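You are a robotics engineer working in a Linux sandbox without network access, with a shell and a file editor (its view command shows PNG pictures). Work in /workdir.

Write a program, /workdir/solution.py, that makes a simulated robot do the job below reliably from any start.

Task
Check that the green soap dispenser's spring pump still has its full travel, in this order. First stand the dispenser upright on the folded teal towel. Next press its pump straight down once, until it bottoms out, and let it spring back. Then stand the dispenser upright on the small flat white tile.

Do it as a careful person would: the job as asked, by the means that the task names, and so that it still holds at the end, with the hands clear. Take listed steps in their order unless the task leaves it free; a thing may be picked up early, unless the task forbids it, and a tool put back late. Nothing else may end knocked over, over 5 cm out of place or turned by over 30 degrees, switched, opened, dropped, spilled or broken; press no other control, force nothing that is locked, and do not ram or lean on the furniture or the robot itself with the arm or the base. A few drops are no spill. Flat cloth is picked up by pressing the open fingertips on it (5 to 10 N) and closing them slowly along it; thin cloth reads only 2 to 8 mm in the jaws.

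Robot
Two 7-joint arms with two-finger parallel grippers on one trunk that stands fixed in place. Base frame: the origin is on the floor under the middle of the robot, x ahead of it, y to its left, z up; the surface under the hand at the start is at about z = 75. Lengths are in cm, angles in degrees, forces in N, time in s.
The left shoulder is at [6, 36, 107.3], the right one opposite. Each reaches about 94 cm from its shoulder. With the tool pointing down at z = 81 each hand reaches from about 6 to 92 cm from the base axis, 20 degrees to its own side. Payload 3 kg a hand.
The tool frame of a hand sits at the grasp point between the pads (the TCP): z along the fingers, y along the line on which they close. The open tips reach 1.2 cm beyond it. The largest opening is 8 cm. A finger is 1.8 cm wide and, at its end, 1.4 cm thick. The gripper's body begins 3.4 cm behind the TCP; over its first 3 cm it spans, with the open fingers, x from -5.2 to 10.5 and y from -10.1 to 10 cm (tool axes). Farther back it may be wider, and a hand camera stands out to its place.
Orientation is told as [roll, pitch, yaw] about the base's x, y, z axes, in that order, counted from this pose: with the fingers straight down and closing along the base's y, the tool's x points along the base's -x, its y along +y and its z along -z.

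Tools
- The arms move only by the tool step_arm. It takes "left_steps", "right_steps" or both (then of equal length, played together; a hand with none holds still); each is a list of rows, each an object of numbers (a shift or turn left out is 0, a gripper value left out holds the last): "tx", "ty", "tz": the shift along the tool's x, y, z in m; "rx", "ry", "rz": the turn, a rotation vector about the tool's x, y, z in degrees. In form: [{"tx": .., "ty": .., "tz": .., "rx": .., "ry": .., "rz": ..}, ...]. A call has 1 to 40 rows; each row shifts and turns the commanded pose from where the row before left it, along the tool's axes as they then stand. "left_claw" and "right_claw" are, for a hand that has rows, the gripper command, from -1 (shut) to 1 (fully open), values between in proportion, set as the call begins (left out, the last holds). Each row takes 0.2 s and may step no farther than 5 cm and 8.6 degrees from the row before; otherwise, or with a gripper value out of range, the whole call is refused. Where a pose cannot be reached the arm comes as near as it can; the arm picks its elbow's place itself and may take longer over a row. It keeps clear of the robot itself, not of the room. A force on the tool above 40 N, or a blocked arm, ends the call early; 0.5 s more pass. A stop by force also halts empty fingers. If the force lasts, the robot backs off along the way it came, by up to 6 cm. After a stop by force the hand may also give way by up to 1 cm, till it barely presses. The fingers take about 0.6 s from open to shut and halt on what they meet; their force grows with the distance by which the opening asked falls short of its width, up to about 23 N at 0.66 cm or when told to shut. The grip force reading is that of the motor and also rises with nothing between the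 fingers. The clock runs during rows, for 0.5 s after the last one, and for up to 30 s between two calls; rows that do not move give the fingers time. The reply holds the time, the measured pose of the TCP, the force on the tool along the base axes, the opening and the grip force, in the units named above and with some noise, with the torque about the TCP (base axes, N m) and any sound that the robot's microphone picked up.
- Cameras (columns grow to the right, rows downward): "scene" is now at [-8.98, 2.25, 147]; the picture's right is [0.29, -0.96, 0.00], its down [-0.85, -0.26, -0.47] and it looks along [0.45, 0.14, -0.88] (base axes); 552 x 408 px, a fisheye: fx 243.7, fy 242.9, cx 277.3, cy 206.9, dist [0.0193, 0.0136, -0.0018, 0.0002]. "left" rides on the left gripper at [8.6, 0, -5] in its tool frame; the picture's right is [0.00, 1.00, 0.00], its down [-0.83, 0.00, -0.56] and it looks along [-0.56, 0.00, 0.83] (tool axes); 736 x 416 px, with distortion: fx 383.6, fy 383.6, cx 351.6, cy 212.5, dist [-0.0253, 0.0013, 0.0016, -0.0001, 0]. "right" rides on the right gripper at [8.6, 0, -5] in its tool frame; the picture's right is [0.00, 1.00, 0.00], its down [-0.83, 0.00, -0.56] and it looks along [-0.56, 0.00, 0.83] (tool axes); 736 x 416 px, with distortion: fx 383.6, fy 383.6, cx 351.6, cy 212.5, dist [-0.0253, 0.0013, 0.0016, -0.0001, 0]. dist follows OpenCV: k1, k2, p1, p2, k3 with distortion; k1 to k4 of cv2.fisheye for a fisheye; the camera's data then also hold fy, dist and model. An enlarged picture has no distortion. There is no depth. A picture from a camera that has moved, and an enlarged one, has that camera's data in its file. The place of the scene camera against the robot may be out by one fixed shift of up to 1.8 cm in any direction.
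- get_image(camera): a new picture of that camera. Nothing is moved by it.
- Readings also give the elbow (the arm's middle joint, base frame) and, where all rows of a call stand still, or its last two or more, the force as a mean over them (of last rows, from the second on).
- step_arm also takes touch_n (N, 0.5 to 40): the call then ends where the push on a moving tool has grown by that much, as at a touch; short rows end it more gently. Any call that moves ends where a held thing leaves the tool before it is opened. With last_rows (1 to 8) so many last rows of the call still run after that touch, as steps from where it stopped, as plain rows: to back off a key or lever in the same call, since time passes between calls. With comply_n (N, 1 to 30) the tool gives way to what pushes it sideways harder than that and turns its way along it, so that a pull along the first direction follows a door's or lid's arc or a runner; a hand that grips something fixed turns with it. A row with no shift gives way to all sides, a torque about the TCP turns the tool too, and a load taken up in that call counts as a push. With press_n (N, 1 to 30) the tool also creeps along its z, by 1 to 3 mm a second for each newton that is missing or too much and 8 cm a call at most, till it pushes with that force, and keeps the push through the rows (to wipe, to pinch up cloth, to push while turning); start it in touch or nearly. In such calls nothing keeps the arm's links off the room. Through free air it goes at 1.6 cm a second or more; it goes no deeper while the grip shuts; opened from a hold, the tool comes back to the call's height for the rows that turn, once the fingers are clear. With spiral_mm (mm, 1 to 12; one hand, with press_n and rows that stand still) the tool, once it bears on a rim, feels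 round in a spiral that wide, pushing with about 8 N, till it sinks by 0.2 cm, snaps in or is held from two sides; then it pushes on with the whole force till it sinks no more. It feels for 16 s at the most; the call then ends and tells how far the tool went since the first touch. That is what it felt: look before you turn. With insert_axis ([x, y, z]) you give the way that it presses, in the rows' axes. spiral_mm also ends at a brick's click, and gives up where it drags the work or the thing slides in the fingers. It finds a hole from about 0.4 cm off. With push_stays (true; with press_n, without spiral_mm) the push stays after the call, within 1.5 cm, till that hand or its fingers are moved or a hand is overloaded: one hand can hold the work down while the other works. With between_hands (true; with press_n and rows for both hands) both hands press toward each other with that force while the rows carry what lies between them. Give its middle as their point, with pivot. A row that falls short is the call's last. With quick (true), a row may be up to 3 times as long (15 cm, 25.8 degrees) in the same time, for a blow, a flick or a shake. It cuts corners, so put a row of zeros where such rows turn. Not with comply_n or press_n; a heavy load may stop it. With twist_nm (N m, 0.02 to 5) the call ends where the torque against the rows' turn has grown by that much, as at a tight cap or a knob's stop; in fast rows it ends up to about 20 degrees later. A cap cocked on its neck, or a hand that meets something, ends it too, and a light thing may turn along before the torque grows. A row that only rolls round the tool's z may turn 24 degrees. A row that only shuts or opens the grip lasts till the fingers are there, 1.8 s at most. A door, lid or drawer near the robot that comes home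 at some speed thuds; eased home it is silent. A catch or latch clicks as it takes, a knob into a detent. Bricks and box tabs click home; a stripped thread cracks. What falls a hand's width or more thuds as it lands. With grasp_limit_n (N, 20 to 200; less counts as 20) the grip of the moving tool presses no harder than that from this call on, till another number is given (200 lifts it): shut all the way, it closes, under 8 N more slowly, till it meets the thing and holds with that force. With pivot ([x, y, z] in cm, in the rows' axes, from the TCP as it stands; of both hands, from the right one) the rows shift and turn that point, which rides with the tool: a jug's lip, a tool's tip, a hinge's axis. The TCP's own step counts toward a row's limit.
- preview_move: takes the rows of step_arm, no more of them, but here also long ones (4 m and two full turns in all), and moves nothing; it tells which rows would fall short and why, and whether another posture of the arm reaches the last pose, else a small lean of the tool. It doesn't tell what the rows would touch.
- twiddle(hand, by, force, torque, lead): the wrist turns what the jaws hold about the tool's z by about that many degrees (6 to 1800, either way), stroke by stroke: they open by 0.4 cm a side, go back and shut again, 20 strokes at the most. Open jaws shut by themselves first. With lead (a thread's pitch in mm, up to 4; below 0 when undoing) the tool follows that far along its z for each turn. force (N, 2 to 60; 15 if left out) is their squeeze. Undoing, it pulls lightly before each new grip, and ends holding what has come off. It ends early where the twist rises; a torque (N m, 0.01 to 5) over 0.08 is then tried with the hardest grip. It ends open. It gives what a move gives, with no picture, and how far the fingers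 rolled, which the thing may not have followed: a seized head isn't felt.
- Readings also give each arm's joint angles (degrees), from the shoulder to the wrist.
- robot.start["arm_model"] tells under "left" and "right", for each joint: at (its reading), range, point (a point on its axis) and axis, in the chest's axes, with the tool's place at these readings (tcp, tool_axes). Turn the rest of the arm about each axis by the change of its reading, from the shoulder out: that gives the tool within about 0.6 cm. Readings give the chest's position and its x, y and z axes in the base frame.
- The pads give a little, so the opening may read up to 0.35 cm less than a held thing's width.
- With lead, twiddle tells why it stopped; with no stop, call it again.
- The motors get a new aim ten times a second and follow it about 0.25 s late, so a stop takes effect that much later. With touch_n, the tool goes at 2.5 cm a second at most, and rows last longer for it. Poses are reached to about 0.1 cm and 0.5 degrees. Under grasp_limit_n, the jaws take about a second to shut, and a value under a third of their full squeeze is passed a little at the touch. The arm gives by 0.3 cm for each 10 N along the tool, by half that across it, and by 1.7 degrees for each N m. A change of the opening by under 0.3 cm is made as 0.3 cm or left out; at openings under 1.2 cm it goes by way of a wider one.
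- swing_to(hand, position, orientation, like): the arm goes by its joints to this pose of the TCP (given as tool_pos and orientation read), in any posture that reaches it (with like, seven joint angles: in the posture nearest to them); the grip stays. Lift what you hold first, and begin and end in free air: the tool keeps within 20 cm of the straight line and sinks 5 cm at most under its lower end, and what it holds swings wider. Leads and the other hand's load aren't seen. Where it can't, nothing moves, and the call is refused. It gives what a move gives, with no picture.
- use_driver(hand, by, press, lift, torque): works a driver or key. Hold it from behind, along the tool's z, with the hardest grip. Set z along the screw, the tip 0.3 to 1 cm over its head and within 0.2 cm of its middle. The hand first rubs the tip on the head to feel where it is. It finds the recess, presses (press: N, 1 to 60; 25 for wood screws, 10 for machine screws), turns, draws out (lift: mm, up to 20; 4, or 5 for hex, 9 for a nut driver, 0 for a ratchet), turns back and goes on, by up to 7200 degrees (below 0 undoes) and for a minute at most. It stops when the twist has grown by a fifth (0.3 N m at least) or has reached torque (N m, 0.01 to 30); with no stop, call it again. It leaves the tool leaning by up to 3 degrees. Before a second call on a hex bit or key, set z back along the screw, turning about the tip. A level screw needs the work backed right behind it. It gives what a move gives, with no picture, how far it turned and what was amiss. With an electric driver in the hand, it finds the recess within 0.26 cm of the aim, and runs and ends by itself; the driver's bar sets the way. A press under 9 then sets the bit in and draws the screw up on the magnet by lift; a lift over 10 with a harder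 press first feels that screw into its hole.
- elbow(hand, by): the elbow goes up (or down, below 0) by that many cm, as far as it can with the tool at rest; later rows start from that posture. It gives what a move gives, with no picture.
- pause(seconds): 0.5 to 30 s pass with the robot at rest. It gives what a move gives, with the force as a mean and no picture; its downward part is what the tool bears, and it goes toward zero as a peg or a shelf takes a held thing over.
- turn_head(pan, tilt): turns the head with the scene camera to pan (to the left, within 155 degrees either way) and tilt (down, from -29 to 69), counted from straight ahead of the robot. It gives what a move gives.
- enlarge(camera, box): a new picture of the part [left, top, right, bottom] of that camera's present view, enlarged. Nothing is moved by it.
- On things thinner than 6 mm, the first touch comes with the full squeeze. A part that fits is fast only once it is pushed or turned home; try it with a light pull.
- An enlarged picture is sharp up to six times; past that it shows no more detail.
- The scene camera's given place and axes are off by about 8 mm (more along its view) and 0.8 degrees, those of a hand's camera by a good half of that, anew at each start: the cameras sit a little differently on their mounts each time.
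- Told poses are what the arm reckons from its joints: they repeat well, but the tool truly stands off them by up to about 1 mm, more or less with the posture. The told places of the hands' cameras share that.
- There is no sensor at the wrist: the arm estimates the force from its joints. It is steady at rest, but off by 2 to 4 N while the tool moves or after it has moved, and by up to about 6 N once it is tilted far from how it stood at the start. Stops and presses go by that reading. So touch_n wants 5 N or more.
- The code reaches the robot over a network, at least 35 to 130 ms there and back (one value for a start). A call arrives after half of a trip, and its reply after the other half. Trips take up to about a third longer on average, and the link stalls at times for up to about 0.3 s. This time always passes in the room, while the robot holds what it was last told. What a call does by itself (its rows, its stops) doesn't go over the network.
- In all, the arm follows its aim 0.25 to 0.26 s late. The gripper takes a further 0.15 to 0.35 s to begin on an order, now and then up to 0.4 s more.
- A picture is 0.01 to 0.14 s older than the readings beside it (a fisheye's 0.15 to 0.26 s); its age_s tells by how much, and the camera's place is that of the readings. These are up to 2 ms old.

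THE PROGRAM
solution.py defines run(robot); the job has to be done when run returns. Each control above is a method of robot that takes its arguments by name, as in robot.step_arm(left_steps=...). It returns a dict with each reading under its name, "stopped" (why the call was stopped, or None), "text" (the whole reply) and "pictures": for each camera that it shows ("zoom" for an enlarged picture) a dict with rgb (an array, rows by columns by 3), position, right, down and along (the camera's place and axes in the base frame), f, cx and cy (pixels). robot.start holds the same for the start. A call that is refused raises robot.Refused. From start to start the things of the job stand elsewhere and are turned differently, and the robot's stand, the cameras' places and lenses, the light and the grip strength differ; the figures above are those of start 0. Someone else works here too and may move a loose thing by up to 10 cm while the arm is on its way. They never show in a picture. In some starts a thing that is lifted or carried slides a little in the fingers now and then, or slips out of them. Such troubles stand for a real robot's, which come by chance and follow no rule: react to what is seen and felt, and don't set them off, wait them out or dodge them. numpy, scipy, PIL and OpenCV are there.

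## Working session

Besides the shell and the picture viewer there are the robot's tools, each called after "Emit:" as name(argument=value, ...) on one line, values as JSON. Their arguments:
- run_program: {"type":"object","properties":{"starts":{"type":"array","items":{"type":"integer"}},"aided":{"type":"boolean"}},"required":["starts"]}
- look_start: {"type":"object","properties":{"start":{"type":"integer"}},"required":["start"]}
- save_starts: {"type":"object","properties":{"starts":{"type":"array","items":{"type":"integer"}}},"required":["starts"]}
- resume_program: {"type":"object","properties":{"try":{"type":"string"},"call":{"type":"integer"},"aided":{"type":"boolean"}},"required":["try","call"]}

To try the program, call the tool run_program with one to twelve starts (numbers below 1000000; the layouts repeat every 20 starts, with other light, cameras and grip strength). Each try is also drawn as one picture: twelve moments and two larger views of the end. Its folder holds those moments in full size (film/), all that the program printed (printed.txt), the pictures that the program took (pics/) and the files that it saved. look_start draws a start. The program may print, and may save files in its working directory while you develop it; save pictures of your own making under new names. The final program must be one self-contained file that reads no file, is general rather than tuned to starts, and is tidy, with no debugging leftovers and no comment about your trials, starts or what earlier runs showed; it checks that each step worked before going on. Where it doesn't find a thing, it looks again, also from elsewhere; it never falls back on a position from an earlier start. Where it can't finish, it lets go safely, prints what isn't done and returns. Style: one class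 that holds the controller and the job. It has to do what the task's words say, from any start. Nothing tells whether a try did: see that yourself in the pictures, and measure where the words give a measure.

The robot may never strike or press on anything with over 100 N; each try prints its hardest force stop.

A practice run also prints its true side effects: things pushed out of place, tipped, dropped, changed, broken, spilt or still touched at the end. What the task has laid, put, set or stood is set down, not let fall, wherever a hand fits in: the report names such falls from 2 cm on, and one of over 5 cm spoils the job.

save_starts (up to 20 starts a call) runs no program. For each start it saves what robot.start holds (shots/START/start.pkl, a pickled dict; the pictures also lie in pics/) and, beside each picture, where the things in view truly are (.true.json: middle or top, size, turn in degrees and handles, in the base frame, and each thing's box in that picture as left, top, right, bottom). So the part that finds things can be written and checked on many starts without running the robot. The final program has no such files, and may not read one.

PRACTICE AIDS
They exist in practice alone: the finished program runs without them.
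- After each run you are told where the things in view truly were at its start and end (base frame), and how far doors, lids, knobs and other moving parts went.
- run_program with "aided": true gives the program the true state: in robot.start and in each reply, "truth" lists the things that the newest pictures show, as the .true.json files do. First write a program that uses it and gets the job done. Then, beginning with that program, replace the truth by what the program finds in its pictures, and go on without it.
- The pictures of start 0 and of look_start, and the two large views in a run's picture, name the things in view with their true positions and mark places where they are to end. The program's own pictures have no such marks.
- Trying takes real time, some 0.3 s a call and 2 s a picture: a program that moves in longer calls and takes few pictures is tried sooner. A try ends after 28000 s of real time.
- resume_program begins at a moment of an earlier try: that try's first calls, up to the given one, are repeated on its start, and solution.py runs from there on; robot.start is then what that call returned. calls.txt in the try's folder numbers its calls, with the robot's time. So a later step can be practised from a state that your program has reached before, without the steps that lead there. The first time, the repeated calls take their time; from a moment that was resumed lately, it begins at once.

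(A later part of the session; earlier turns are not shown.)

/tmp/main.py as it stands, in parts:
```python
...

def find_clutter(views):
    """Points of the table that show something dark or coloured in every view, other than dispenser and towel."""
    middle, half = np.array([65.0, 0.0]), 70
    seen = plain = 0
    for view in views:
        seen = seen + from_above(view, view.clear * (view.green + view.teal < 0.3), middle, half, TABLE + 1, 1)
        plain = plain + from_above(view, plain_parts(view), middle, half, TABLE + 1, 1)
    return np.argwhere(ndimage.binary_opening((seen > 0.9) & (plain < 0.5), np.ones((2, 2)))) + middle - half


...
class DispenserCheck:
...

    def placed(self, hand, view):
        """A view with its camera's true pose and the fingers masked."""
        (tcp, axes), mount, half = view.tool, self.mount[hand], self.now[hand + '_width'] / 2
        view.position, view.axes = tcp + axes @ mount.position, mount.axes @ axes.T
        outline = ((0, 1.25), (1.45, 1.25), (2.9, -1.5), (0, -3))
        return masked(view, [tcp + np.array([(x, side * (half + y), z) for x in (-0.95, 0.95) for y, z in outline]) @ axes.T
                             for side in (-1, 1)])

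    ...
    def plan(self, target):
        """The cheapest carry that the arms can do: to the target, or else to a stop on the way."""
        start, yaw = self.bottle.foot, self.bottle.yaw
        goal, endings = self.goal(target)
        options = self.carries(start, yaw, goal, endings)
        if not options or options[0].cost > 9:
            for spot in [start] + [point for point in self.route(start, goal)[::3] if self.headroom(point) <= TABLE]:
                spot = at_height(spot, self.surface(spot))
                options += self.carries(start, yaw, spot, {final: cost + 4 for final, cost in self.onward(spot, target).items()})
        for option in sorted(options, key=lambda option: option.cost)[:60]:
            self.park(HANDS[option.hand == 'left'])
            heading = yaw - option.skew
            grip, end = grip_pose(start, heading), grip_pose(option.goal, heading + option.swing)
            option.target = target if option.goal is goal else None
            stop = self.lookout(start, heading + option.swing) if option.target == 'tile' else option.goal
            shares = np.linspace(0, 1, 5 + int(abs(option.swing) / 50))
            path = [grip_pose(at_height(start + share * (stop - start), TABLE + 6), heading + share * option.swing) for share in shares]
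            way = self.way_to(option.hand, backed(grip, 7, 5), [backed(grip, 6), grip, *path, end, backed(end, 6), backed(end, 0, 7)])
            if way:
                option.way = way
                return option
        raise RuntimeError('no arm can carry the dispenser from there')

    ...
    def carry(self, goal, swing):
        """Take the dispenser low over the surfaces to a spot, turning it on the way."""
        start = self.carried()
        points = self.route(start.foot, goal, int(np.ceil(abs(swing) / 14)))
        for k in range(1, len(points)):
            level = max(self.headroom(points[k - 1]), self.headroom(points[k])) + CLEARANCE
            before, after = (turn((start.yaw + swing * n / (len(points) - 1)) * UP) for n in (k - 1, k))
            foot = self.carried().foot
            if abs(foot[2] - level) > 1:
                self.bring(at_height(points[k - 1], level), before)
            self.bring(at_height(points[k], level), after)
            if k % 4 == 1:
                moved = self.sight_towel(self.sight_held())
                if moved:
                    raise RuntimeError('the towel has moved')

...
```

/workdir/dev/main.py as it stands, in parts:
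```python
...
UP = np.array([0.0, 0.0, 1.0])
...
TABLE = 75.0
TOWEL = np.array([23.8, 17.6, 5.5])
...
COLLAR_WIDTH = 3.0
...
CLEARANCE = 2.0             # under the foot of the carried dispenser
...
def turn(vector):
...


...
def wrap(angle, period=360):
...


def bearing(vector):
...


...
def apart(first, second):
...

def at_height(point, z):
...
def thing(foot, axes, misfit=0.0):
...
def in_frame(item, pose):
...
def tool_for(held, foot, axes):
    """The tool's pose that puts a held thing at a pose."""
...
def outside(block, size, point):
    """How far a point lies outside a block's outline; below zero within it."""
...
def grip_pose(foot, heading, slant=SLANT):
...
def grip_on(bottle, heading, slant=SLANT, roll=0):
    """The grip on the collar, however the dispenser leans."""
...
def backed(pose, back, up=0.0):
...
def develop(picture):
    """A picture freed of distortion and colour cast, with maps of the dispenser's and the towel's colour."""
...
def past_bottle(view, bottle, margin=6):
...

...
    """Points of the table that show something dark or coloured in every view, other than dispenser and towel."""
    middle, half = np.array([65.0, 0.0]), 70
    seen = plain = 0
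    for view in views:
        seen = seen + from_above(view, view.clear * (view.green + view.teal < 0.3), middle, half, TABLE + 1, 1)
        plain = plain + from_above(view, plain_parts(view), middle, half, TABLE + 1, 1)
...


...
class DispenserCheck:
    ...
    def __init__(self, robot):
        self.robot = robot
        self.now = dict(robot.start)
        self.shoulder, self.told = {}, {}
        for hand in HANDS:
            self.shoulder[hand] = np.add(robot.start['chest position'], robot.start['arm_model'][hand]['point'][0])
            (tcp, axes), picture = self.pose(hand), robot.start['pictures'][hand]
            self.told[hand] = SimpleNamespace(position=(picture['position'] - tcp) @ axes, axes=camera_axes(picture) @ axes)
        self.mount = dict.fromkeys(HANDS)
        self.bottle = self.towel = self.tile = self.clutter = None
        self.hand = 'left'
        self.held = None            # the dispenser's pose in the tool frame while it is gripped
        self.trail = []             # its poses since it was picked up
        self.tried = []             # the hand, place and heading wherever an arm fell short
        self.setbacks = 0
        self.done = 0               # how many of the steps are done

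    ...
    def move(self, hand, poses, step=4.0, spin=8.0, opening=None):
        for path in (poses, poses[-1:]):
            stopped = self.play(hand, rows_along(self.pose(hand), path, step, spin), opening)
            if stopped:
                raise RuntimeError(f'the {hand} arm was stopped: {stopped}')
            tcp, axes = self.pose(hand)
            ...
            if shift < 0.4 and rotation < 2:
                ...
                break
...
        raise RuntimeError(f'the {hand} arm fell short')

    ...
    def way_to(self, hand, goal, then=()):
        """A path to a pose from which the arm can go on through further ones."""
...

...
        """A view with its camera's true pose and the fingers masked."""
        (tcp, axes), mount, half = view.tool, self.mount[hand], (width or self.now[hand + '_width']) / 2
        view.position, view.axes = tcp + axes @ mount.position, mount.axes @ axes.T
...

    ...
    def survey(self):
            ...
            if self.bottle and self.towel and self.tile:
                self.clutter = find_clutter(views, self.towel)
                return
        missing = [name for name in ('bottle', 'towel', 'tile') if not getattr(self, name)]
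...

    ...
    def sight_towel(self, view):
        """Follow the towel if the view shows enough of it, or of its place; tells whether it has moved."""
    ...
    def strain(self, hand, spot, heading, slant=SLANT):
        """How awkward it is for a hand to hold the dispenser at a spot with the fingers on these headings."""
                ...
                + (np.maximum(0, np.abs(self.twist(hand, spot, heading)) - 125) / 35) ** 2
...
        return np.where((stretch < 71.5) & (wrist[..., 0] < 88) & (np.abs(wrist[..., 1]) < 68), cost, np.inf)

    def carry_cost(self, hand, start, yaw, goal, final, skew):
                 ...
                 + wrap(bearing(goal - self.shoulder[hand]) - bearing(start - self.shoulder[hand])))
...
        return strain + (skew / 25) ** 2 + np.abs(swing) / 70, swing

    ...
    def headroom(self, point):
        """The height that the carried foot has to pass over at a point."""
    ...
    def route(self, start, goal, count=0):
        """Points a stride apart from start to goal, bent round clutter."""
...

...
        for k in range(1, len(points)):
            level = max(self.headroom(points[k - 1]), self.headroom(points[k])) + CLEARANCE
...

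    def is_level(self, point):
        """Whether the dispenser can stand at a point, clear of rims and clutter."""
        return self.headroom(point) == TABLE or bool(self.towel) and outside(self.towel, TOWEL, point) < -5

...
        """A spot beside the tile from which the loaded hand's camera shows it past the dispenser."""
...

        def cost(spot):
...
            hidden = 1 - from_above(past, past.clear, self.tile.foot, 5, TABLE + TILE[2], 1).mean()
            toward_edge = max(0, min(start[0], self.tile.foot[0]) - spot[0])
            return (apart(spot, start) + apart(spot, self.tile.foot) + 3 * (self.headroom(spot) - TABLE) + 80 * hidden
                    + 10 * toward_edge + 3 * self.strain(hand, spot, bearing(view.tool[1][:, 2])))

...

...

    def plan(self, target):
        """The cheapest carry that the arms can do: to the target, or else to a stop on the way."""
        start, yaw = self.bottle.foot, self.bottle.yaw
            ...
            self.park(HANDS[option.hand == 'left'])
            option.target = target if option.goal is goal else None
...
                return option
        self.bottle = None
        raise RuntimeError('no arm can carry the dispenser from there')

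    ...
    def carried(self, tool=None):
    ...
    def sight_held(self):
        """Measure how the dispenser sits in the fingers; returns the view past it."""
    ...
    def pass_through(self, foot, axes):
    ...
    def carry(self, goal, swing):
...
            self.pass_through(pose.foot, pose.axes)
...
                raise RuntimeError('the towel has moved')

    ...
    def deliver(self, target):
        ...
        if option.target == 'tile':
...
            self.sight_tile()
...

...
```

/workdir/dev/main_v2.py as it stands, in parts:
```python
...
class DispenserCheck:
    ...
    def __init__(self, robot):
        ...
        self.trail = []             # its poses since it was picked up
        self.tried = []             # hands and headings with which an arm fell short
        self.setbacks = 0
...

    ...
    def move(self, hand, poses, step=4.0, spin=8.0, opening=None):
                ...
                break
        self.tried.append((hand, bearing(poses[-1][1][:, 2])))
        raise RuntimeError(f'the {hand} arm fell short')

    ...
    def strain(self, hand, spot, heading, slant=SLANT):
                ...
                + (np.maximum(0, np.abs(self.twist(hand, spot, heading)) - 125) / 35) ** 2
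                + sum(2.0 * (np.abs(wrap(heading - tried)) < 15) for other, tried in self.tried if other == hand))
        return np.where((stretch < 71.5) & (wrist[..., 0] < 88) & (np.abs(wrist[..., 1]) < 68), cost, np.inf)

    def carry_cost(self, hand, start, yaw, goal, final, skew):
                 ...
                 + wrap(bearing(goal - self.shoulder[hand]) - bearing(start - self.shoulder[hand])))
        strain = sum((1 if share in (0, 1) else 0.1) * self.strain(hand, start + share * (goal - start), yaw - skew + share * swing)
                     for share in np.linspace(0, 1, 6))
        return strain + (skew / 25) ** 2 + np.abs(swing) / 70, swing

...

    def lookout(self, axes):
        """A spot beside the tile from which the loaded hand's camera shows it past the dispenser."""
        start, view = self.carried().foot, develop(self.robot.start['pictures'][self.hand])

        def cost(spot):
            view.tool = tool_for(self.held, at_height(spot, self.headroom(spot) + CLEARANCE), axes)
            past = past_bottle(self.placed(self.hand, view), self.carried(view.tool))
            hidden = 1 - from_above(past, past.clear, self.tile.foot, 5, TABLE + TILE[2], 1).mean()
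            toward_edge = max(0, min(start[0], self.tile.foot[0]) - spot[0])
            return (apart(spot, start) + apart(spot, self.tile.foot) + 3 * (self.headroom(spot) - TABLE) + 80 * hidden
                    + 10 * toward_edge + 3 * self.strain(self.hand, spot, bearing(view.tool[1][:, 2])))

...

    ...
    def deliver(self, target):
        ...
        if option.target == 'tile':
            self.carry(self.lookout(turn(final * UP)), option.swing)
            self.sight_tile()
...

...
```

View /tmp/m.png

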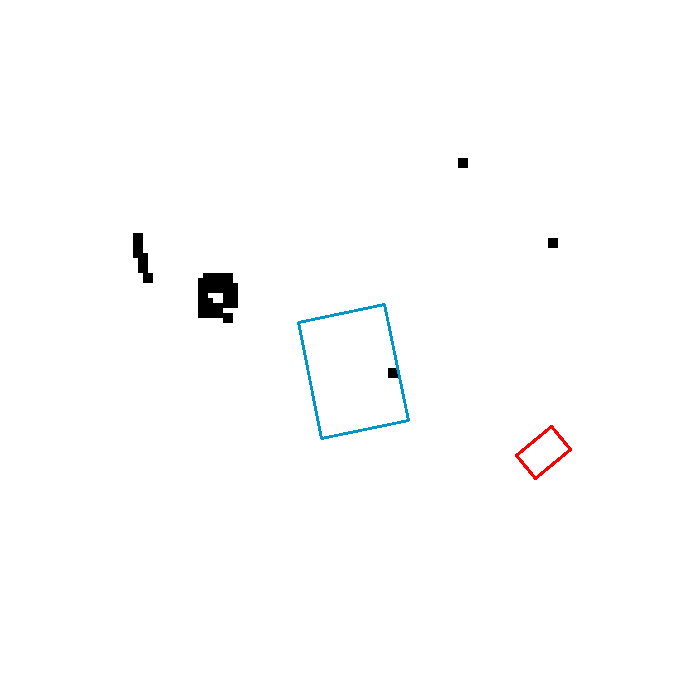

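```bash
cd /workdir && cp dev/main.py dev/main_v2.py && python - <<'E'
s=open('dev/main.py').read()
def rep(a,b,n=1):
    global s
    assert s.count(a)==n,(s.count(a),a)
    s=s.replace(a,b)
rep('''def find_clutter(views):
''','''def find_clutter(views, towel):
''')
rep('''    return np.argwhere(ndimage.binary_opening((seen > 0.9) & (plain < 0.5), np.ones((2, 2)))) + middle - half
''','''    points = np.argwhere(ndimage.binary_opening((seen > 0.9) & (plain < 0.5), np.ones((2, 2)))) + middle - half
    return points[[outside(towel, TOWEL, at_height(point, TABLE)) > 2 for point in points]]
''')
rep("find_clutter(views)\n","find_clutter(views, self.towel)\n")
rep("# hands and headings with which an arm fell short","# the hand, place and heading wherever an arm fell short")
rep("self.tried.append((hand, bearing(poses[-1][1][:, 2])))","self.tried.append((hand, poses[-1][0], bearing(poses[-1][1][:, 2])))")
rep('''                + sum(2.0 * (np.abs(wrap(heading - tried)) < 15) for other, tried in self.tried if other == hand))
''','''                + sum(30.0 * (np.abs(wrap(heading - failed)) < 15) for other, place, failed in self.tried
                      if other == hand and apart(place, spot) < 12))
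''')
rep('''        strain = sum((1 if share in (0, 1) else 0.1) * self.strain(hand, start + share * (goal - start), yaw - skew + share * swing)
                     for share in np.linspace(0, 1, 6))
''','''        strain = sum(weight * self.strain(hand, start + share * (goal - start), yaw - skew + share * swing)
                     for share, weight in zip(np.linspace(0, 1, 10), [1] + [0.05] * 8 + [1]))
''')
rep('''    def is_level(self, point):
''','''    def course(self, start, goal, swing):
        """The dispenser's poses on a carry low over the surfaces to a spot, turning on the way."""
        points, poses = self.route(start.foot, goal, int(np.ceil(abs(swing) / 14))), [start]
        turned = [turn((start.yaw + part) * UP) for part in np.linspace(0, swing, len(points))]
        for k in range(1, len(points)):
            level = max(self.headroom(points[k - 1]), self.headroom(points[k])) + CLEARANCE
            if abs(poses[-1].foot[2] - level) > 1:
                poses.append(thing(at_height(points[k - 1], level), turned[k - 1]))
            poses.append(thing(at_height(points[k], level), turned[k]))
        return poses[1:]

    def is_level(self, point):
''')
rep('''    def lookout(self, axes):
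        """A spot beside the tile from which the loaded hand's camera shows it past the dispenser."""
        start, view = self.carried().foot, develop(self.robot.start['pictures'][self.hand])

        def cost(spot):
            view.tool = tool_for(self.held, at_height(spot, self.headroom(spot) + CLEARANCE), axes)
            past = past_bottle(self.placed(self.hand, view), self.carried(view.tool))
''','''    def lookout(self, hand, held, axes):
        """A spot beside the tile from which the loaded hand's camera shows it past the dispenser."""
        start, view = self.bottle.foot, develop(self.robot.start['pictures'][hand])

        def cost(spot):
            bottle = thing(at_height(spot, self.headroom(spot) + CLEARANCE), axes)
            view.tool = tool_for(held, bottle.foot, axes)
            past = past_bottle(self.placed(hand, view, COLLAR_WIDTH), bottle)
''')
rep("3 * self.strain(self.hand, spot, bearing(view.tool[1][:, 2])))","3 * self.strain(hand, spot, bearing(view.tool[1][:, 2])))")
rep('''    def placed(self, hand, view):
''','''    def placed(self, hand, view, width=None):
''')
rep("self.mount[hand], self.now[hand + '_width'] / 2","self.mount[hand], (width or self.now[hand + '_width']) / 2")
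rep('''            heading = yaw - option.skew
            grip, end = grip_pose(start, heading), grip_pose(option.goal, heading + option.swing)
            option.target = target if option.goal is goal else None
            shares = np.linspace(0, 1, 5 + int(abs(option.swing) / 50))
            path = [grip_pose(at_height(start + share * (option.goal - start), TABLE + 6), heading + share * option.swing)
                    for share in shares]
            way = self.way_to(option.hand, backed(grip, 7, 5), [backed(grip, 6), grip, *path, end, backed(end, 6), backed(end, 0, 7)])
            if way:
                option.way = way
                return option
''','''            option.target = target if option.goal is goal else None
            option.way = self.rehearse(option, [option.goal])
            if option.way and option.target == 'tile':
                held = in_frame(self.bottle, grip_on(self.bottle, yaw - option.skew))
                option.lookout = self.lookout(option.hand, held, turn(option.final * UP))
                option.way = self.rehearse(option, [option.lookout, option.goal])
            if option.way:
                return option
''')
rep('''    def plan(self, target):
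''','''    def rehearse(self, option, spots):
        """The way to a carry's grip, if the arm can go on from there through the spots and draw back at the last."""
        grip = grip_on(self.bottle, self.bottle.yaw - option.skew)
        poses = self.course(self.bottle, spots[0], option.swing)
        for spot in spots[1:]:
            poses += self.course(poses[-1], spot, 0)
        held = in_frame(self.bottle, grip)
        path = [tool_for(held, pose.foot, pose.axes) for pose in poses[::1 + len(poses) // 20]]
        end = tool_for(held, option.goal, poses[-1].axes)
        return self.way_to(option.hand, backed(grip, 7, 5), [backed(grip, 6), grip, *path, end, backed(end, 6), backed(end, 0, 7)])

    def plan(self, target):
''')
rep('''        """Take the dispenser low over the surfaces to a spot, turning it on the way."""
        start = self.carried()
        points = self.route(start.foot, goal, int(np.ceil(abs(swing) / 14)))
        for k in range(1, len(points)):
            level = max(self.headroom(points[k - 1]), self.headroom(points[k])) + CLEARANCE
            before, after = (turn((start.yaw + swing * n / (len(points) - 1)) * UP) for n in (k - 1, k))
            if abs(self.carried().foot[2] - level) > 1:
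                self.pass_through(at_height(points[k - 1], level), before)
            self.pass_through(at_height(points[k], level), after)
            if (k % 2 or k == len(points) - 1) and self.sight_towel(self.sight_held()):
''','''        """Take the dispenser to a spot, with an eye on the grip and on the towel."""
        poses = self.course(self.carried(), goal, swing)
        for k, pose in enumerate(poses):
            self.pass_through(pose.foot, pose.axes)
            if (k % 2 or pose is poses[-1]) and self.sight_towel(self.sight_held()):
''')
rep("self.carry(self.lookout(turn(final * UP)), option.swing)","self.carry(option.lookout, option.swing)")
open('dev/main.py','w').write(s)
E
cat dev/main.py dev/hook.py > solution.py; python -c "import solution"
```

```text
(no output)
```

Emit:
run_program(starts=[205,212,213,214,215,216,217,218,219], aided=true)

```text
start 205: the program ran to its end; ended at 169 s after 148 calls; force stops 0; side effects: none; picture: runs/020_start205/film.png
truly, at the start (base frame, cm): soap dispenser middle [68.5, 30.9, 81.8], turned 141.0 degrees; folded hand towel middle [65.9, -0.7, 77.7], turned 12.0 degrees; soap dispenser pump middle [69.3, 30.3, 90.8], slid to -0.0 (shut 0.0, open 1.3); swatch tile middle [49.6, -38.7, 75.3], turned -50.0 degrees
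truly, at the end (base frame, cm): soap dispenser middle [49.6, -38.6, 82.5], turned 130.0 degrees; folded hand towel middle [65.9, -0.7, 77.7], turned 12.0 degrees; soap dispenser pump middle [50.2, -39.4, 91.4], slid to -0.0 (shut 0.0, open 1.3); swatch tile middle [49.6, -38.7, 75.3], turned -50.0 degrees
truly, parts that move: soap dispenser pump slides from 0 (shut) to 13 (open) mm: -0 at the start, -0 to 13 on the way, -0 at the end; powder compact lid turns from 0 (shut) to 125 (open) degrees: 110 at the start, 110 to 110 on the way, 110 at the end; mirror head turns from 0 (shut) to 50 (open) degrees: 0 at the start, 0 to 0 on the way, 0 at the end; mirror light button slides from 0 (shut) to 2 (open) mm: -0 at the start, -0 to -0 on the way, -0 at the end; top left desk drawer slides from 0 (shut) to 380 (open) mm: 0 at the start, 0 to 0 on the way, 0 at the end
Setback: the left arm fell short.
The pump bottomed out 1.2 cm down (full travel: 1.3 cm) and sprang back.
All steps are done.

start 212: the program ran to its end; ended at 138 s after 124 calls; force stops 0; side effects: none; picture: runs/020_start212/film.png
truly, at the start (base frame, cm): soap dispenser middle [65.8, 15.5, 81.8], turned -13.0 degrees; folded hand towel middle [60.4, -5.2, 77.7], turned 34.0 degrees; soap dispenser pump middle [64.8, 15.7, 90.8], slid to -0.0 (shut 0.0, open 1.3); swatch tile middle [54.8, -44.5, 75.3], turned 118.0 degrees
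truly, at the end (base frame, cm): soap dispenser middle [54.9, -44.6, 82.5], turned -62.0 degrees; folded hand towel middle [60.4, -5.2, 77.7], turned 34.0 degrees; soap dispenser pump middle [54.5, -43.7, 91.4], slid to -0.0 (shut 0.0, open 1.3); swatch tile middle [54.8, -44.5, 75.3], turned 118.0 degrees
truly, parts that move: soap dispenser pump slides from 0 (shut) to 13 (open) mm: -0 at the start, -0 to 13 on the way, -0 at the end; powder compact lid turns from 0 (shut) to 125 (open) degrees: 110 at the start, 110 to 110 on the way, 110 at the end; mirror head turns from 0 (shut) to 50 (open) degrees: 0 at the start, 0 to 0 on the way, 0 at the end; carry handle turns from 0 (shut) to 90 (open) degrees: 41.6 at the start, 41.6 to 41.6 on the way, 41.6 at the end; puff case lid turns from 0 (shut) to 184 (open) degrees: 184 at the start, 184 to 184 on the way, 184 at the end
Setback: the right arm was stopped: stopped in row 5 (right hand): the held thing left the tool; the commanded pose is now the measured one.
The pump bottomed out 1.2 cm down (full travel: 1.3 cm) and sprang back.
All steps are done.

start 213: the program ran to its end; ended at 144 s after 125 calls; force stops 0; side effects: none; picture: runs/020_start213/film.png
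truly, at the start (base frame, cm): soap dispenser middle [64.6, 30.2, 81.8], turned 163.0 degrees; folded hand towel middle [70.5, -30.6, 77.7], turned -88.0 degrees; soap dispenser pump middle [65.5, 29.9, 90.8], slid to -0.0 (shut 0.0, open 1.3); swatch tile middle [75.9, -50.8, 75.3], turned -16.0 degrees; powder compact lid middle [87.7, 21.2, 79.9], turned to 110.1 degrees (shut 0.0, open 125.0); powder compact middle [82.1, 22.0, 75.6], turned -98.0 degrees; lipstick cap middle [85.0, 36.0, 80.1], turned -89.0 degrees
truly, at the end (base frame, cm): soap dispenser middle [75.8, -50.8, 82.5], turned 163.0 degrees; folded hand towel middle [70.5, -30.6, 77.7], turned -88.0 degrees; soap dispenser pump middle [76.7, -51.1, 91.4], slid to -0.0 (shut 0.0, open 1.3); swatch tile middle [75.9, -50.8, 75.3], turned -16.0 degrees
truly, parts that move: soap dispenser pump slides from 0 (shut) to 13 (open) mm: -0 at the start, -0 to 13 on the way, -0 at the end; powder compact lid turns from 0 (shut) to 125 (open) degrees: 110.1 at the start, 110.1 to 110.1 on the way, 110.1 at the end; mirror head turns from 0 (shut) to 50 (open) degrees: 0 at the start, 0 to 0 on the way, 0 at the end; sanitiser start button slides from 0 (shut) to 2 (open) mm: -0 at the start, -0 to -0 on the way, -0 at the end; top left desk drawer slides from 0 (shut) to 380 (open) mm: 0 at the start, 0 to 0 on the way, 0 at the end; locking flap turns from 0 (shut) to 100 (open) degrees: -0 at the start, -0 to -0 on the way, -0 at the end
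The pump bottomed out 1.3 cm down (full travel: 1.3 cm) and sprang back.
All steps are done.

start 214: the program ran to its end; ended at 152 s after 131 calls; force stops 0; side effects: none; picture: runs/020_start214/film.png
truly, at the start (base frame, cm): soap dispenser middle [61.3, 35.8, 81.8], turned -24.0 degrees; folded hand towel middle [84.8, -6.3, 77.7], turned 160.0 degrees; soap dispenser pump middle [60.4, 36.2, 90.8], slid to -0.0 (shut 0.0, open 1.3); swatch tile middle [50.7, -39.0, 75.3], turned -174.0 degrees; powder compact lid middle [80.6, 31.4, 79.9], turned to 110.0 degrees (shut 0.0, open 125.0)
truly, at the end (base frame, cm): soap dispenser middle [50.7, -39.0, 82.5], turned 5.0 degrees; folded hand towel middle [84.8, -6.3, 77.7], turned 160.0 degrees; soap dispenser pump middle [49.7, -39.1, 91.4], slid to -0.0 (shut 0.0, open 1.3); swatch tile middle [50.7, -39.0, 75.3], turned -174.0 degrees
truly, parts that move: soap dispenser pump slides from 0 (shut) to 13 (open) mm: -0 at the start, -0 to 13 on the way, -0 at the end; powder compact lid turns from 0 (shut) to 125 (open) degrees: 110 at the start, 110 to 110 on the way, 110 at the end; mirror head turns from 0 (shut) to 50 (open) degrees: 0 at the start, 0 to 0 on the way, 0 at the end; top left desk drawer slides from 0 (shut) to 380 (open) mm: 0 at the start, 0 to 0 on the way, 0 at the end; contour palette lid turns from 0 (shut) to 125 (open) degrees: -0 at the start, -0 to -0 on the way, -0 at the end; locking flap turns from 0 (shut) to 100 (open) degrees: -0 at the start, -0 to -0 on the way, -0 at the end
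The pump bottomed out 1.2 cm down (full travel: 1.3 cm) and sprang back.
All steps are done.

start 215: the program ran to its end; ended at 117 s after 116 calls; force stops 0; side effects: none; picture: runs/020_start215/film.png
truly, at the start (base frame, cm): soap dispenser middle [52.5, -6.5, 81.8], turned 0.0 degrees; folded hand towel middle [73.2, 2.8, 77.7], turned 135.0 degrees; soap dispenser pump middle [51.5, -6.5, 90.8], slid to -0.0 (shut 0.0, open 1.3); swatch tile middle [56.9, -30.6, 75.3], turned -151.0 degrees; powder compact lid middle [70.8, 26.2, 79.9], turned to 110.0 degrees (shut 0.0, open 125.0)
truly, at the end (base frame, cm): soap dispenser middle [57.0, -30.7, 82.5], turned 30.0 degrees; folded hand towel middle [73.2, 2.8, 77.7], turned 135.0 degrees; soap dispenser pump middle [56.2, -31.2, 91.4], slid to -0.0 (shut 0.0, open 1.3); swatch tile middle [56.9, -30.6, 75.3], turned -151.0 degrees
truly, parts that move: soap dispenser pump slides from 0 (shut) to 13 (open) mm: -0 at the start, -0 to 13 on the way, -0 at the end; powder compact lid turns from 0 (shut) to 125 (open) degrees: 110 at the start, 110 to 110 on the way, 110 at the end; mirror head turns from 0 (shut) to 50 (open) degrees: 0 at the start, 0 to 0 on the way, 0 at the end; carry handle turns from 0 (shut) to 90 (open) degrees: 41.6 at the start, 41.6 to 41.6 on the way, 41.6 at the end; puff case lid turns from 0 (shut) to 184 (open) degrees: 184 at the start, 184 to 184 on the way, 184 at the end
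The pump bottomed out 1.2 cm down (full travel: 1.3 cm) and sprang back.
All steps are done.

start 216: the program ran to its end; ended at 134 s after 114 calls; force stops 0; side effects: none; picture: runs/020_start216/film.png
truly, at the start (base frame, cm): soap dispenser middle [57.7, 21.6, 81.8], turned 157.0 degrees; folded hand towel middle [78.4, 13.8, 77.7], turned 169.0 degrees; soap dispenser pump middle [58.6, 21.2, 90.8], slid to -0.0 (shut 0.0, open 1.3); swatch tile middle [71.2, -40.1, 75.3], turned 146.0 degrees
truly, at the end (base frame, cm): soap dispenser middle [71.3, -40.0, 82.5], turned 146.0 degrees; folded hand towel middle [78.4, 13.8, 77.7], turned 169.0 degrees; soap dispenser pump middle [72.1, -40.6, 91.4], slid to -0.0 (shut 0.0, open 1.3); swatch tile middle [71.2, -40.1, 75.3], turned 146.0 degrees
truly, parts that move: soap dispenser pump slides from 0 (shut) to 13 (open) mm: -0 at the start, -0 to 13 on the way, -0 at the end; powder compact lid turns from 0 (shut) to 125 (open) degrees: 110 at the start, 110 to 110 on the way, 110 at the end; top left desk drawer slides from 0 (shut) to 380 (open) mm: 0 at the start, 0 to 0 on the way, 0 at the end; mirror head turns from 0 (shut) to 50 (open) degrees: 0 at the start, 0 to 0 on the way, 0 at the end; mirror light button slides from 0 (shut) to 2 (open) mm: -0 at the start, -0 to -0 on the way, -0 at the end; carry handle turns from 0 (shut) to 90 (open) degrees: 41.6 at the start, 41.6 to 41.6 on the way, 41.6 at the end; puff case lid turns from 0 (shut) to 184 (open) degrees: 184 at the start, 184 to 184 on the way, 184 at the end
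The pump bottomed out 1.2 cm down (full travel: 1.3 cm) and sprang back.
All steps are done.

start 217: the program ran to its end; ended at 136 s after 109 calls; force stops 0; side effects: none; picture: runs/020_start217/film.png
truly, at the start (base frame, cm): soap dispenser middle [36.5, 13.5, 81.8], turned -138.0 degrees; folded hand towel middle [57.2, 3.7, 77.7], turned -82.0 degrees; soap dispenser pump middle [37.2, 14.2, 90.8], slid to -0.0 (shut 0.0, open 1.3); swatch tile middle [58.6, -15.6, 75.3], turned -15.0 degrees; powder compact lid middle [75.6, 37.6, 79.9], turned to 110.0 degrees (shut 0.0, open 125.0)
truly, at the end (base frame, cm): soap dispenser middle [58.8, -15.6, 82.5], turned 165.0 degrees; folded hand towel middle [57.2, 3.7, 77.7], turned -82.0 degrees; soap dispenser pump middle [59.8, -15.8, 91.4], slid to -0.0 (shut 0.0, open 1.3); swatch tile middle [58.6, -15.6, 75.3], turned -15.0 degrees
truly, parts that move: soap dispenser pump slides from 0 (shut) to 13 (open) mm: -0 at the start, -0 to 13 on the way, -0 at the end; powder compact lid turns from 0 (shut) to 125 (open) degrees: 110 at the start, 110 to 110 on the way, 110 at the end; mirror head turns from 0 (shut) to 50 (open) degrees: 0 at the start, 0 to 0 on the way, 0 at the end
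The pump bottomed out 1.2 cm down (full travel: 1.3 cm) and sprang back.
All steps are done.

start 218: the program ran to its end; ended at 137 s after 127 calls; force stops 0; side effects: none; picture: runs/020_start218/film.png
truly, at the start (base frame, cm): soap dispenser middle [49.1, 42.6, 81.8], turned 156.0 degrees; folded hand towel middle [76.6, -5.7, 77.7], turned 15.0 degrees; soap dispenser pump middle [50.0, 42.2, 90.8], slid to -0.0 (shut 0.0, open 1.3); swatch tile middle [61.2, -38.0, 75.3], turned -130.0 degrees
truly, at the end (base frame, cm): soap dispenser middle [60.9, -38.1, 82.5], turned 50.0 degrees; folded hand towel middle [76.6, -5.7, 77.7], turned 15.0 degrees; soap dispenser pump middle [60.3, -38.9, 91.4], slid to -0.0 (shut 0.0, open 1.3); swatch tile middle [61.2, -38.0, 75.3], turned -130.0 degrees
truly, parts that move: soap dispenser pump slides from 0 (shut) to 13 (open) mm: -0 at the start, -0 to 13 on the way, -0 at the end; powder compact lid turns from 0 (shut) to 125 (open) degrees: 110.1 at the start, 110.1 to 110.1 on the way, 110.1 at the end; top left desk drawer slides from 0 (shut) to 380 (open) mm: 0 at the start, 0 to 0 on the way, 0 at the end; locking flap turns from 0 (shut) to 100 (open) degrees: -0 at the start, -0 to -0 on the way, -0 at the end; carry handle turns from 0 (shut) to 90 (open) degrees: 41.6 at the start, 41.6 to 41.6 on the way, 41.6 at the end; puff case lid turns from 0 (shut) to 184 (open) degrees: 184 at the start, 184 to 184 on the way, 184 at the end
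The pump bottomed out 1.2 cm down (full travel: 1.3 cm) and sprang back.
All steps are done.

start 219: the program ran to its end; ended at 139 s after 120 calls; force stops 0; side effects: none; picture: runs/020_start219/film.png
truly, at the start (base frame, cm): soap dispenser middle [58.2, 32.8, 81.8], turned -152.0 degrees; folded hand towel middle [75.9, 4.0, 77.7], turned 96.0 degrees; soap dispenser pump middle [59.1, 33.3, 90.8], slid to -0.0 (shut 0.0, open 1.3); swatch tile middle [67.4, -47.8, 75.3], turned -94.0 degrees
truly, at the end (base frame, cm): soap dispenser middle [67.4, -47.8, 82.5], turned 86.0 degrees; folded hand towel middle [75.9, 4.0, 77.7], turned 96.0 degrees; soap dispenser pump middle [67.3, -48.8, 91.4], slid to -0.0 (shut 0.0, open 1.3); swatch tile middle [67.4, -47.8, 75.3], turned -94.0 degrees
truly, parts that move: soap dispenser pump slides from 0 (shut) to 13 (open) mm: -0 at the start, -0 to 13 on the way, -0 at the end; powder compact lid turns from 0 (shut) to 125 (open) degrees: 110.1 at the start, 110.1 to 110.1 on the way, 110.1 at the end; mirror head turns from 0 (shut) to 50 (open) degrees: 0 at the start, 0 to 0 on the way, 0 at the end; mirror light button slides from 0 (shut) to 2 (open) mm: -0 at the start, -0 to -0 on the way, -0 at the end; top left desk drawer slides from 0 (shut) to 380 (open) mm: 0 at the start, 0 to 0 on the way, 0 at the end; locking flap turns from 0 (shut) to 100 (open) degrees: -0 at the start, -0 to -0 on the way, -0 at the end
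The pump bottomed out 1.2 cm down (full travel: 1.3 cm) and sprang back.
All steps are done.
```

```bash
cd /workdir && grep -v "  p " runs/020_start205/log.txt | cut -c1-150 | head -16; sed -n 12,45p runs/020_start205/calls.txt | tr '\n' ';'; grep -h " plan " runs/020*/log.txt
```

```text
   9.6 survey  B[-0.1  -0.18  0.14] y178.7 m0.00 t0.1/0 W[-0.52  0.14  0.  ] y-0.1 m0.04 T[-0.2   0.15  0.  ] y0.1 m0.05 cpu 11.0 
  27.3 sight_bottle  B[-0.07  0.03  0.05] y-0.8 m0.00 t0.0/0 W[-0.52  0.14  0.  ] y-0.1 m0.04 T[-0.2   0.15  0.  ] y0.1 m0.05 cpu 0.9 
  27.3 plan left skew -20 swing 10 cost 4.7 towel [65.38 -0.56 80.5 ] cpu 0.1
  33.8 sight_bottle  B[0.11 0.11 0.05] y-1.3 m0.01 t0.0/0 W[ 0.08 -0.33  0.  ] y-1.7 m0.03 T[-0.2   0.15  0.  ] y0.1 m0.05 cpu 0.2 
  35.2 sight_bottle  B[0.06 0.05 0.05] y-1.3 m0.01 t0.0/0 W[ 0.08 -0.33  0.  ] y-1.7 m0.03 T[-0.2   0.15  0.  ] y0.1 m0.05 cpu 0.1 
  40.0 grasp None 3.05 42.6 [ 147  -36 -145  134   -7  -26 -205] elb 128.8
  41.9 sight_held  B[0.11 0.01 0.05] y0.1 m0.00 t0.5/0 W[ 0.08 -0.33  0.  ] y-1.7 m0.03 T[-0.2   0.15  0.  ] y0.1 m0.05 hm0.00 3.05 42.1
  44.1 sight_held  B[ 0.11  0.06 -0.06] y-0.5 m0.00 t0.0/0 W[ 0.08 -0.33  0.  ] y-1.7 m0.03 T[-0.2   0.15  0.  ] y0.1 m0.05 hm0.00 3.05 42.6
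  46.0 deliver RAISED RuntimeError('the left arm fell short') w 3.05 42.8
  51.5   STOP stopped in row 16 (left hand): the force on the tool changed by as muc [-1.5, 0.7, -3.1]
  55.9 sight_bottle  B[ 0.04  0.07 -0.05] y-1.5 m0.01 t0.0/0 W[-0.04 -0.09  0.  ] y0.5 m0.02 T[-0.2   0.15  0.  ] y0.1 m0.05 cpu 0.2 
  55.9 make_safe None 7.99 0.1 [ 146  -14 -134  146    4  -22 -196] elb 136.7
  55.9 plan left skew 30 swing -21 cost 6.1 towel [65.86 -0.79 80.5 ] cpu 0.2
  68.9 sight_bottle  B[ 0.04 -0.   -0.05] y-0.3 m0.00 t0.0/0 W[ 0.12 -0.44  0.  ] y-1.4 m0.02 T[-0.2   0.15  0.  ] y0.1 m0.05 cpu 0.2 
  70.3 sight_bottle  B[ 0.    0.02 -0.05] y-0.3 m0.00 t0.0/0 W[ 0.07 -0.46  0.  ] y-1.9 m0.03 T[-0.2   0.15  0.  ] y0.1 m0.05 cpu 0.2 
  75.0 grasp None 3.02 42.8 [ 52  39 -52 117  99  64  52] elb 128.5
12 9.8 s get_image;13 20.6 s preview_move;14 22.9 s step_arm;15 22.9 s preview_move;16 27.3 s step_arm;17 27.4 s get_image;18 28.4 s preview_move;19 33.8 s step_arm;20 33.8 s get_image;21 35.2 s step_arm;22 35.2 s get_image;23 36.9 s step_arm;24 38.5 s step_arm;25 40.0 s step_arm;26 41.0 s step_arm;27 41.9 s step_arm;28 42.0 s get_image;29 43.1 s step_arm;30 44.1 s step_arm;31 44.2 s get_image;32 45.2 s step_arm;33 46.0 s step_arm;34 46.8 s step_arm;35 47.7 s step_arm;36 51.5 s step_arm;37 52.8 s step_arm;38 54.2 s step_arm;39 55.9 s step_arm;40 56.0 s get_image;41 56.3 s preview_move;42 56.4 s preview_move;43 56.4 s preview_move;44 56.5 s preview_move;45 56.5 s preview_move;  27.3 plan left skew -20 swing 10 cost 4.7 towel [65.38 -0.56 80.5 ] cpu 0.1
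  55.9 plan left skew 30 swing -21 cost 6.1 towel [65.86 -0.79 80.5 ] cpu 0.2
 119.2 plan right skew 10 swing 9 cost 3.7 tile [ 49.4  -38.55  75.6 ] cpu 0.7
  29.6 plan right skew 50 swing -17 cost 8.2 towel [60.15 -5.62 80.5 ] cpu 0.1
  48.5 plan right skew 30 swing -6 cost 3.3 towel [60.15 -5.62 80.5 ] cpu 0.1
  91.9 plan right skew 0 swing -16 cost 0.3 tile [ 55.14 -44.57  75.6 ] cpu 0.2
  32.8 plan right skew -30 swing -27 cost 6.9 towel [ 68.34 -28.34  80.5 ] cpu 0.5
 101.1 plan right skew 10 swing 30 cost 0.7 tile [ 75.06 -50.54  75.6 ] cpu 0.2
  28.9 plan left skew 10 swing -156 cost 7.7 towel [82.07 -5.27 80.5 ] cpu 0.3
  98.5 plan right skew 0 swing -173 cost 2.9 tile [ 50.45 -39.19  75.6 ] cpu 0.2
  20.9 plan right skew 0 swing 180 cost 6.0 towel [73.15  2.94 80.5 ] cpu 0.1
  76.0 plan right skew 0 swing -149 cost 2.2 tile [ 56.84 -30.58  75.6 ] cpu 0.2
  32.3 plan right skew -20 swing 23 cost 4.4 towel [75.53 11.91 80.5 ] cpu 0.1
  84.5 plan right skew -10 swing -32 cost 2.1 tile [ 70.68 -40.25  75.6 ] cpu 0.2
  45.1 plan left skew -10 swing -11 cost 1.2 towel [57.36  3.58 80.5 ] cpu 0.1
  96.1 plan left skew 0 swing -44 cost 0.7 tile [ 58.18 -15.91  75.6 ] cpu 0.2
  20.6 plan left skew 40 swing -5 cost 7.4 towel [76.24 -5.56 80.5 ] cpu 0.4
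  90.6 plan right skew -10 swing -100 cost 1.6 tile [ 61.07 -38.09  75.6 ] cpu 0.2
  25.5 plan left skew -20 swing -28 cost 3.8 towel [76.33  3.42 80.5 ] cpu 0.2
  88.1 plan right skew 0 swing -92 cost 1.6 tile [ 67.31 -47.96  75.6 ] cpu 0.3
```

```bash
cd /workdir && awk 'length>120{print FILENAME":"NR": "length": "$0}' dev/main.py | cut -c12-; wc -l dev/main.py; python -m pyflakes dev/main.py 2>&1 | head; cat dev/topple.py dev/moved.py
```

```text
:38: 128: VIEWPOINTS = (((58, 12), (58, -38)), ((44, 28), (44, -28)), ((42, 10), (42, -46)), ((64, 38), (64, -48)), ((66, 24), (66, -22)))
:262: 122:         slopes = [(errors(change + step, blur) - errors(change - step, blur)) / (2 * step.sum()) for step in steps * blur]
:271: 127:     _, _, stats, centres = cv2.connectedComponentsWithStats(cv2.morphologyEx(mask, cv2.MORPH_CLOSE, np.ones((9, 9), np.uint8)))
:279: 126:     seen, drawn = (on_plane(part, np.array(ndimage.center_of_mass(image * part.clear + 1e-6))[::-1], foot[2] + 6 * axes[2, 2])
:320: 135:     return best((fit_bottle(view, thing(bottle.foot, bottle.axes @ turn(flip * UP)), (3, 3, 2, 10, 10, 30)) for flip in (0, 180)), 0.3)
:333: 128:             guesses = [refine(parts, TOWEL_MODEL, thing(at_height(spot, TABLE), turn(yaw * UP)), (5, 5, 0, 0, 0, 30), (8, 8, 4))
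:356: 121:     rim = (normals + np.cross(UP, normals) * np.tile(np.linspace(-0.85, 0.85, 30), 4)[:, None]) * TILE / 2 + TILE[2] * UP
:388: 132:             sides += [np.roll(cv2.blur(sign * rise * np.roll(valid, -2 * sign, axis), box), sign * reach, axis) for sign in (1, -1)]
:438: 126:     edges = pad_edges(views, project(camera(np.zeros(6)), np.array([(0.9, side * (width / 2 + 0.2), 0) for side in (-1, 1)])))
:441: 123:     marks = np.array([(x, side * (width / 2 + y), z) for side in (-1, 1) for x, y, z in ((0.72, 0.45, 1.2), (-0.6, 0, 1))])
:442: 127:     fit = optimize.least_squares(lambda error: np.append((project(camera(error), marks)[range(4), (1, 0, 1, 0)] - edges) / 0.6,
:457: 124:             self.told[hand] = SimpleNamespace(position=(picture['position'] - tcp) @ axes, axes=camera_axes(picture) @ axes)
:546: 124:         return masked(view, [tcp + np.array([(x, side * (half + y), z) for x in (-0.95, 0.95) for y, z in outline]) @ axes.T
:581: 124:         options = [(cost + apart(spot, self.shoulder[hand]) / 10 + abs(self.twist(hand, spot, heading)) / 90, hand, heading)
:621: 127:         shown, amiss = ((image * part.clear).sum() / max(drawn.sum(), 1) for image in (drawn, np.abs(part.seen - drawn) > 0.7))
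:661: 125:             options += [SimpleNamespace(cost=costs[i, j] + later[j], hand=hand, skew=SKEWS[i], swing=swings[i, j], goal=goal,
:666: 121:         """Where the foot is to stand on the towel or the tile, the yaws that it may have there, and their later cost."""
:671: 123:         return self.stopover(middle - np.clip(apart(far, middle) - 84, 0, 3) * direction(bearing(middle - far)), 'tile', 0)
:676: 125:         costs = [self.carry_cost(hand, spot, YAWS[:, None, None], goal, finals, SKEWS[:, None])[0] + later for hand in HANDS]
:727: 131:         return min((self.tile.foot + radius * direction(angle) for radius in (9, 12, 15) for angle in range(0, 360, 15)), key=cost)
:738: 131:         return self.way_to(option.hand, backed(grip, 7, 5), [backed(grip, 6), grip, *path, end, backed(end, 6), backed(end, 0, 7)])
:768: 127:             options = [(cost + self.strain(hand, bottle.foot, heading + swivel, slant) + abs(swivel) / 60, slant, roll, swivel)
:796: 121:         """Take a last close look, go in to the grip that aim gives for the dispenser's pose, and close on the collar."""
:945: 122:         """Look from the side at dispenser and tile together; where the tile is covered, go by the height of the touch."""
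:961: 122:         self.play(self.hand, rows_along((tcp, axes), [(at_height(touch, tcp[2] - by), axes)], 0.3, 8) + [{'tz': 0.0}] * 2)
1023 dev/main.py
python3.13: No module named pyflakes
_pt = DispenserCheck.pass_through
def _pass(s, foot, axes):
    if not hasattr(s, 'rng'):
        s.rng = np.random.default_rng(int(s.robot.start['pictures']['left']['rgb'].sum())); s.k = s.rng.integers(2, 30)
    _pt(s, foot, axes); s.k -= 1
    if 0:
        s.call('get_image', camera=s.hand); s.log('   rise', s.err(s.carried())[:50], s.now[s.hand + '_contact_force'], s.now[s.hand + '_width'])
    if s.k == 0:
        lean = turn(38 * s.rng.choice([-1, 1]) * axes[:, 0]); top = foot + 12 * UP
        s.log('TOPPLE at', foot)
        s.play(s.hand, rows_along(s.pose(s.hand), [tool_for(s.held, top - 12 * lean[:, 2] - 1.2 * UP, lean @ axes)], 2, 7))
        s.rest(s.hand, 4, 8)
        s.play(s.hand, rows_along(s.pose(s.hand), [backed(s.pose(s.hand), 7)], 2, 7))
        s.play(s.hand, rows_along(s.pose(s.hand), [backed(tool_for(s.held, foot, axes), 5, 2)], 2, 7))
        s.check_grip()
Dev.pass_through = _pass
def _shift(s, name):
    if not hasattr(s, 'rng'): s.rng = np.random.default_rng(int(s.robot.start['left_tool_pos'][0] * 100 + s.robot.start['left_tool_pos'][1] * 1e4))
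    if name in s.__dict__.setdefault('shifted', []): return
    s.shifted.append(name); x = getattr(s, name); d = s.rng.uniform(4, 10) * direction(s.rng.uniform(0, 360))
    setattr(s, name, thing(x.foot + d, turn(s.rng.uniform(-30, 30) * UP) @ x.axes)); s.log('MOVED', name, d)
_in, _rf, _pp = Dev.inspect, Dev.reach_for, Dev.press_pump
def _inspect(s):
    _in(s); _shift(s, 'bottle'); _shift(s, 'tile')
def _reach(s, target):
    o = _rf(s, target)
    if 'towel' not in s.shifted and o.target == 'towel':
        _shift(s, 'towel'); o.goal = s.goal('towel')[0]
    return o
Dev.inspect, Dev.reach_for = _inspect, _reach
```

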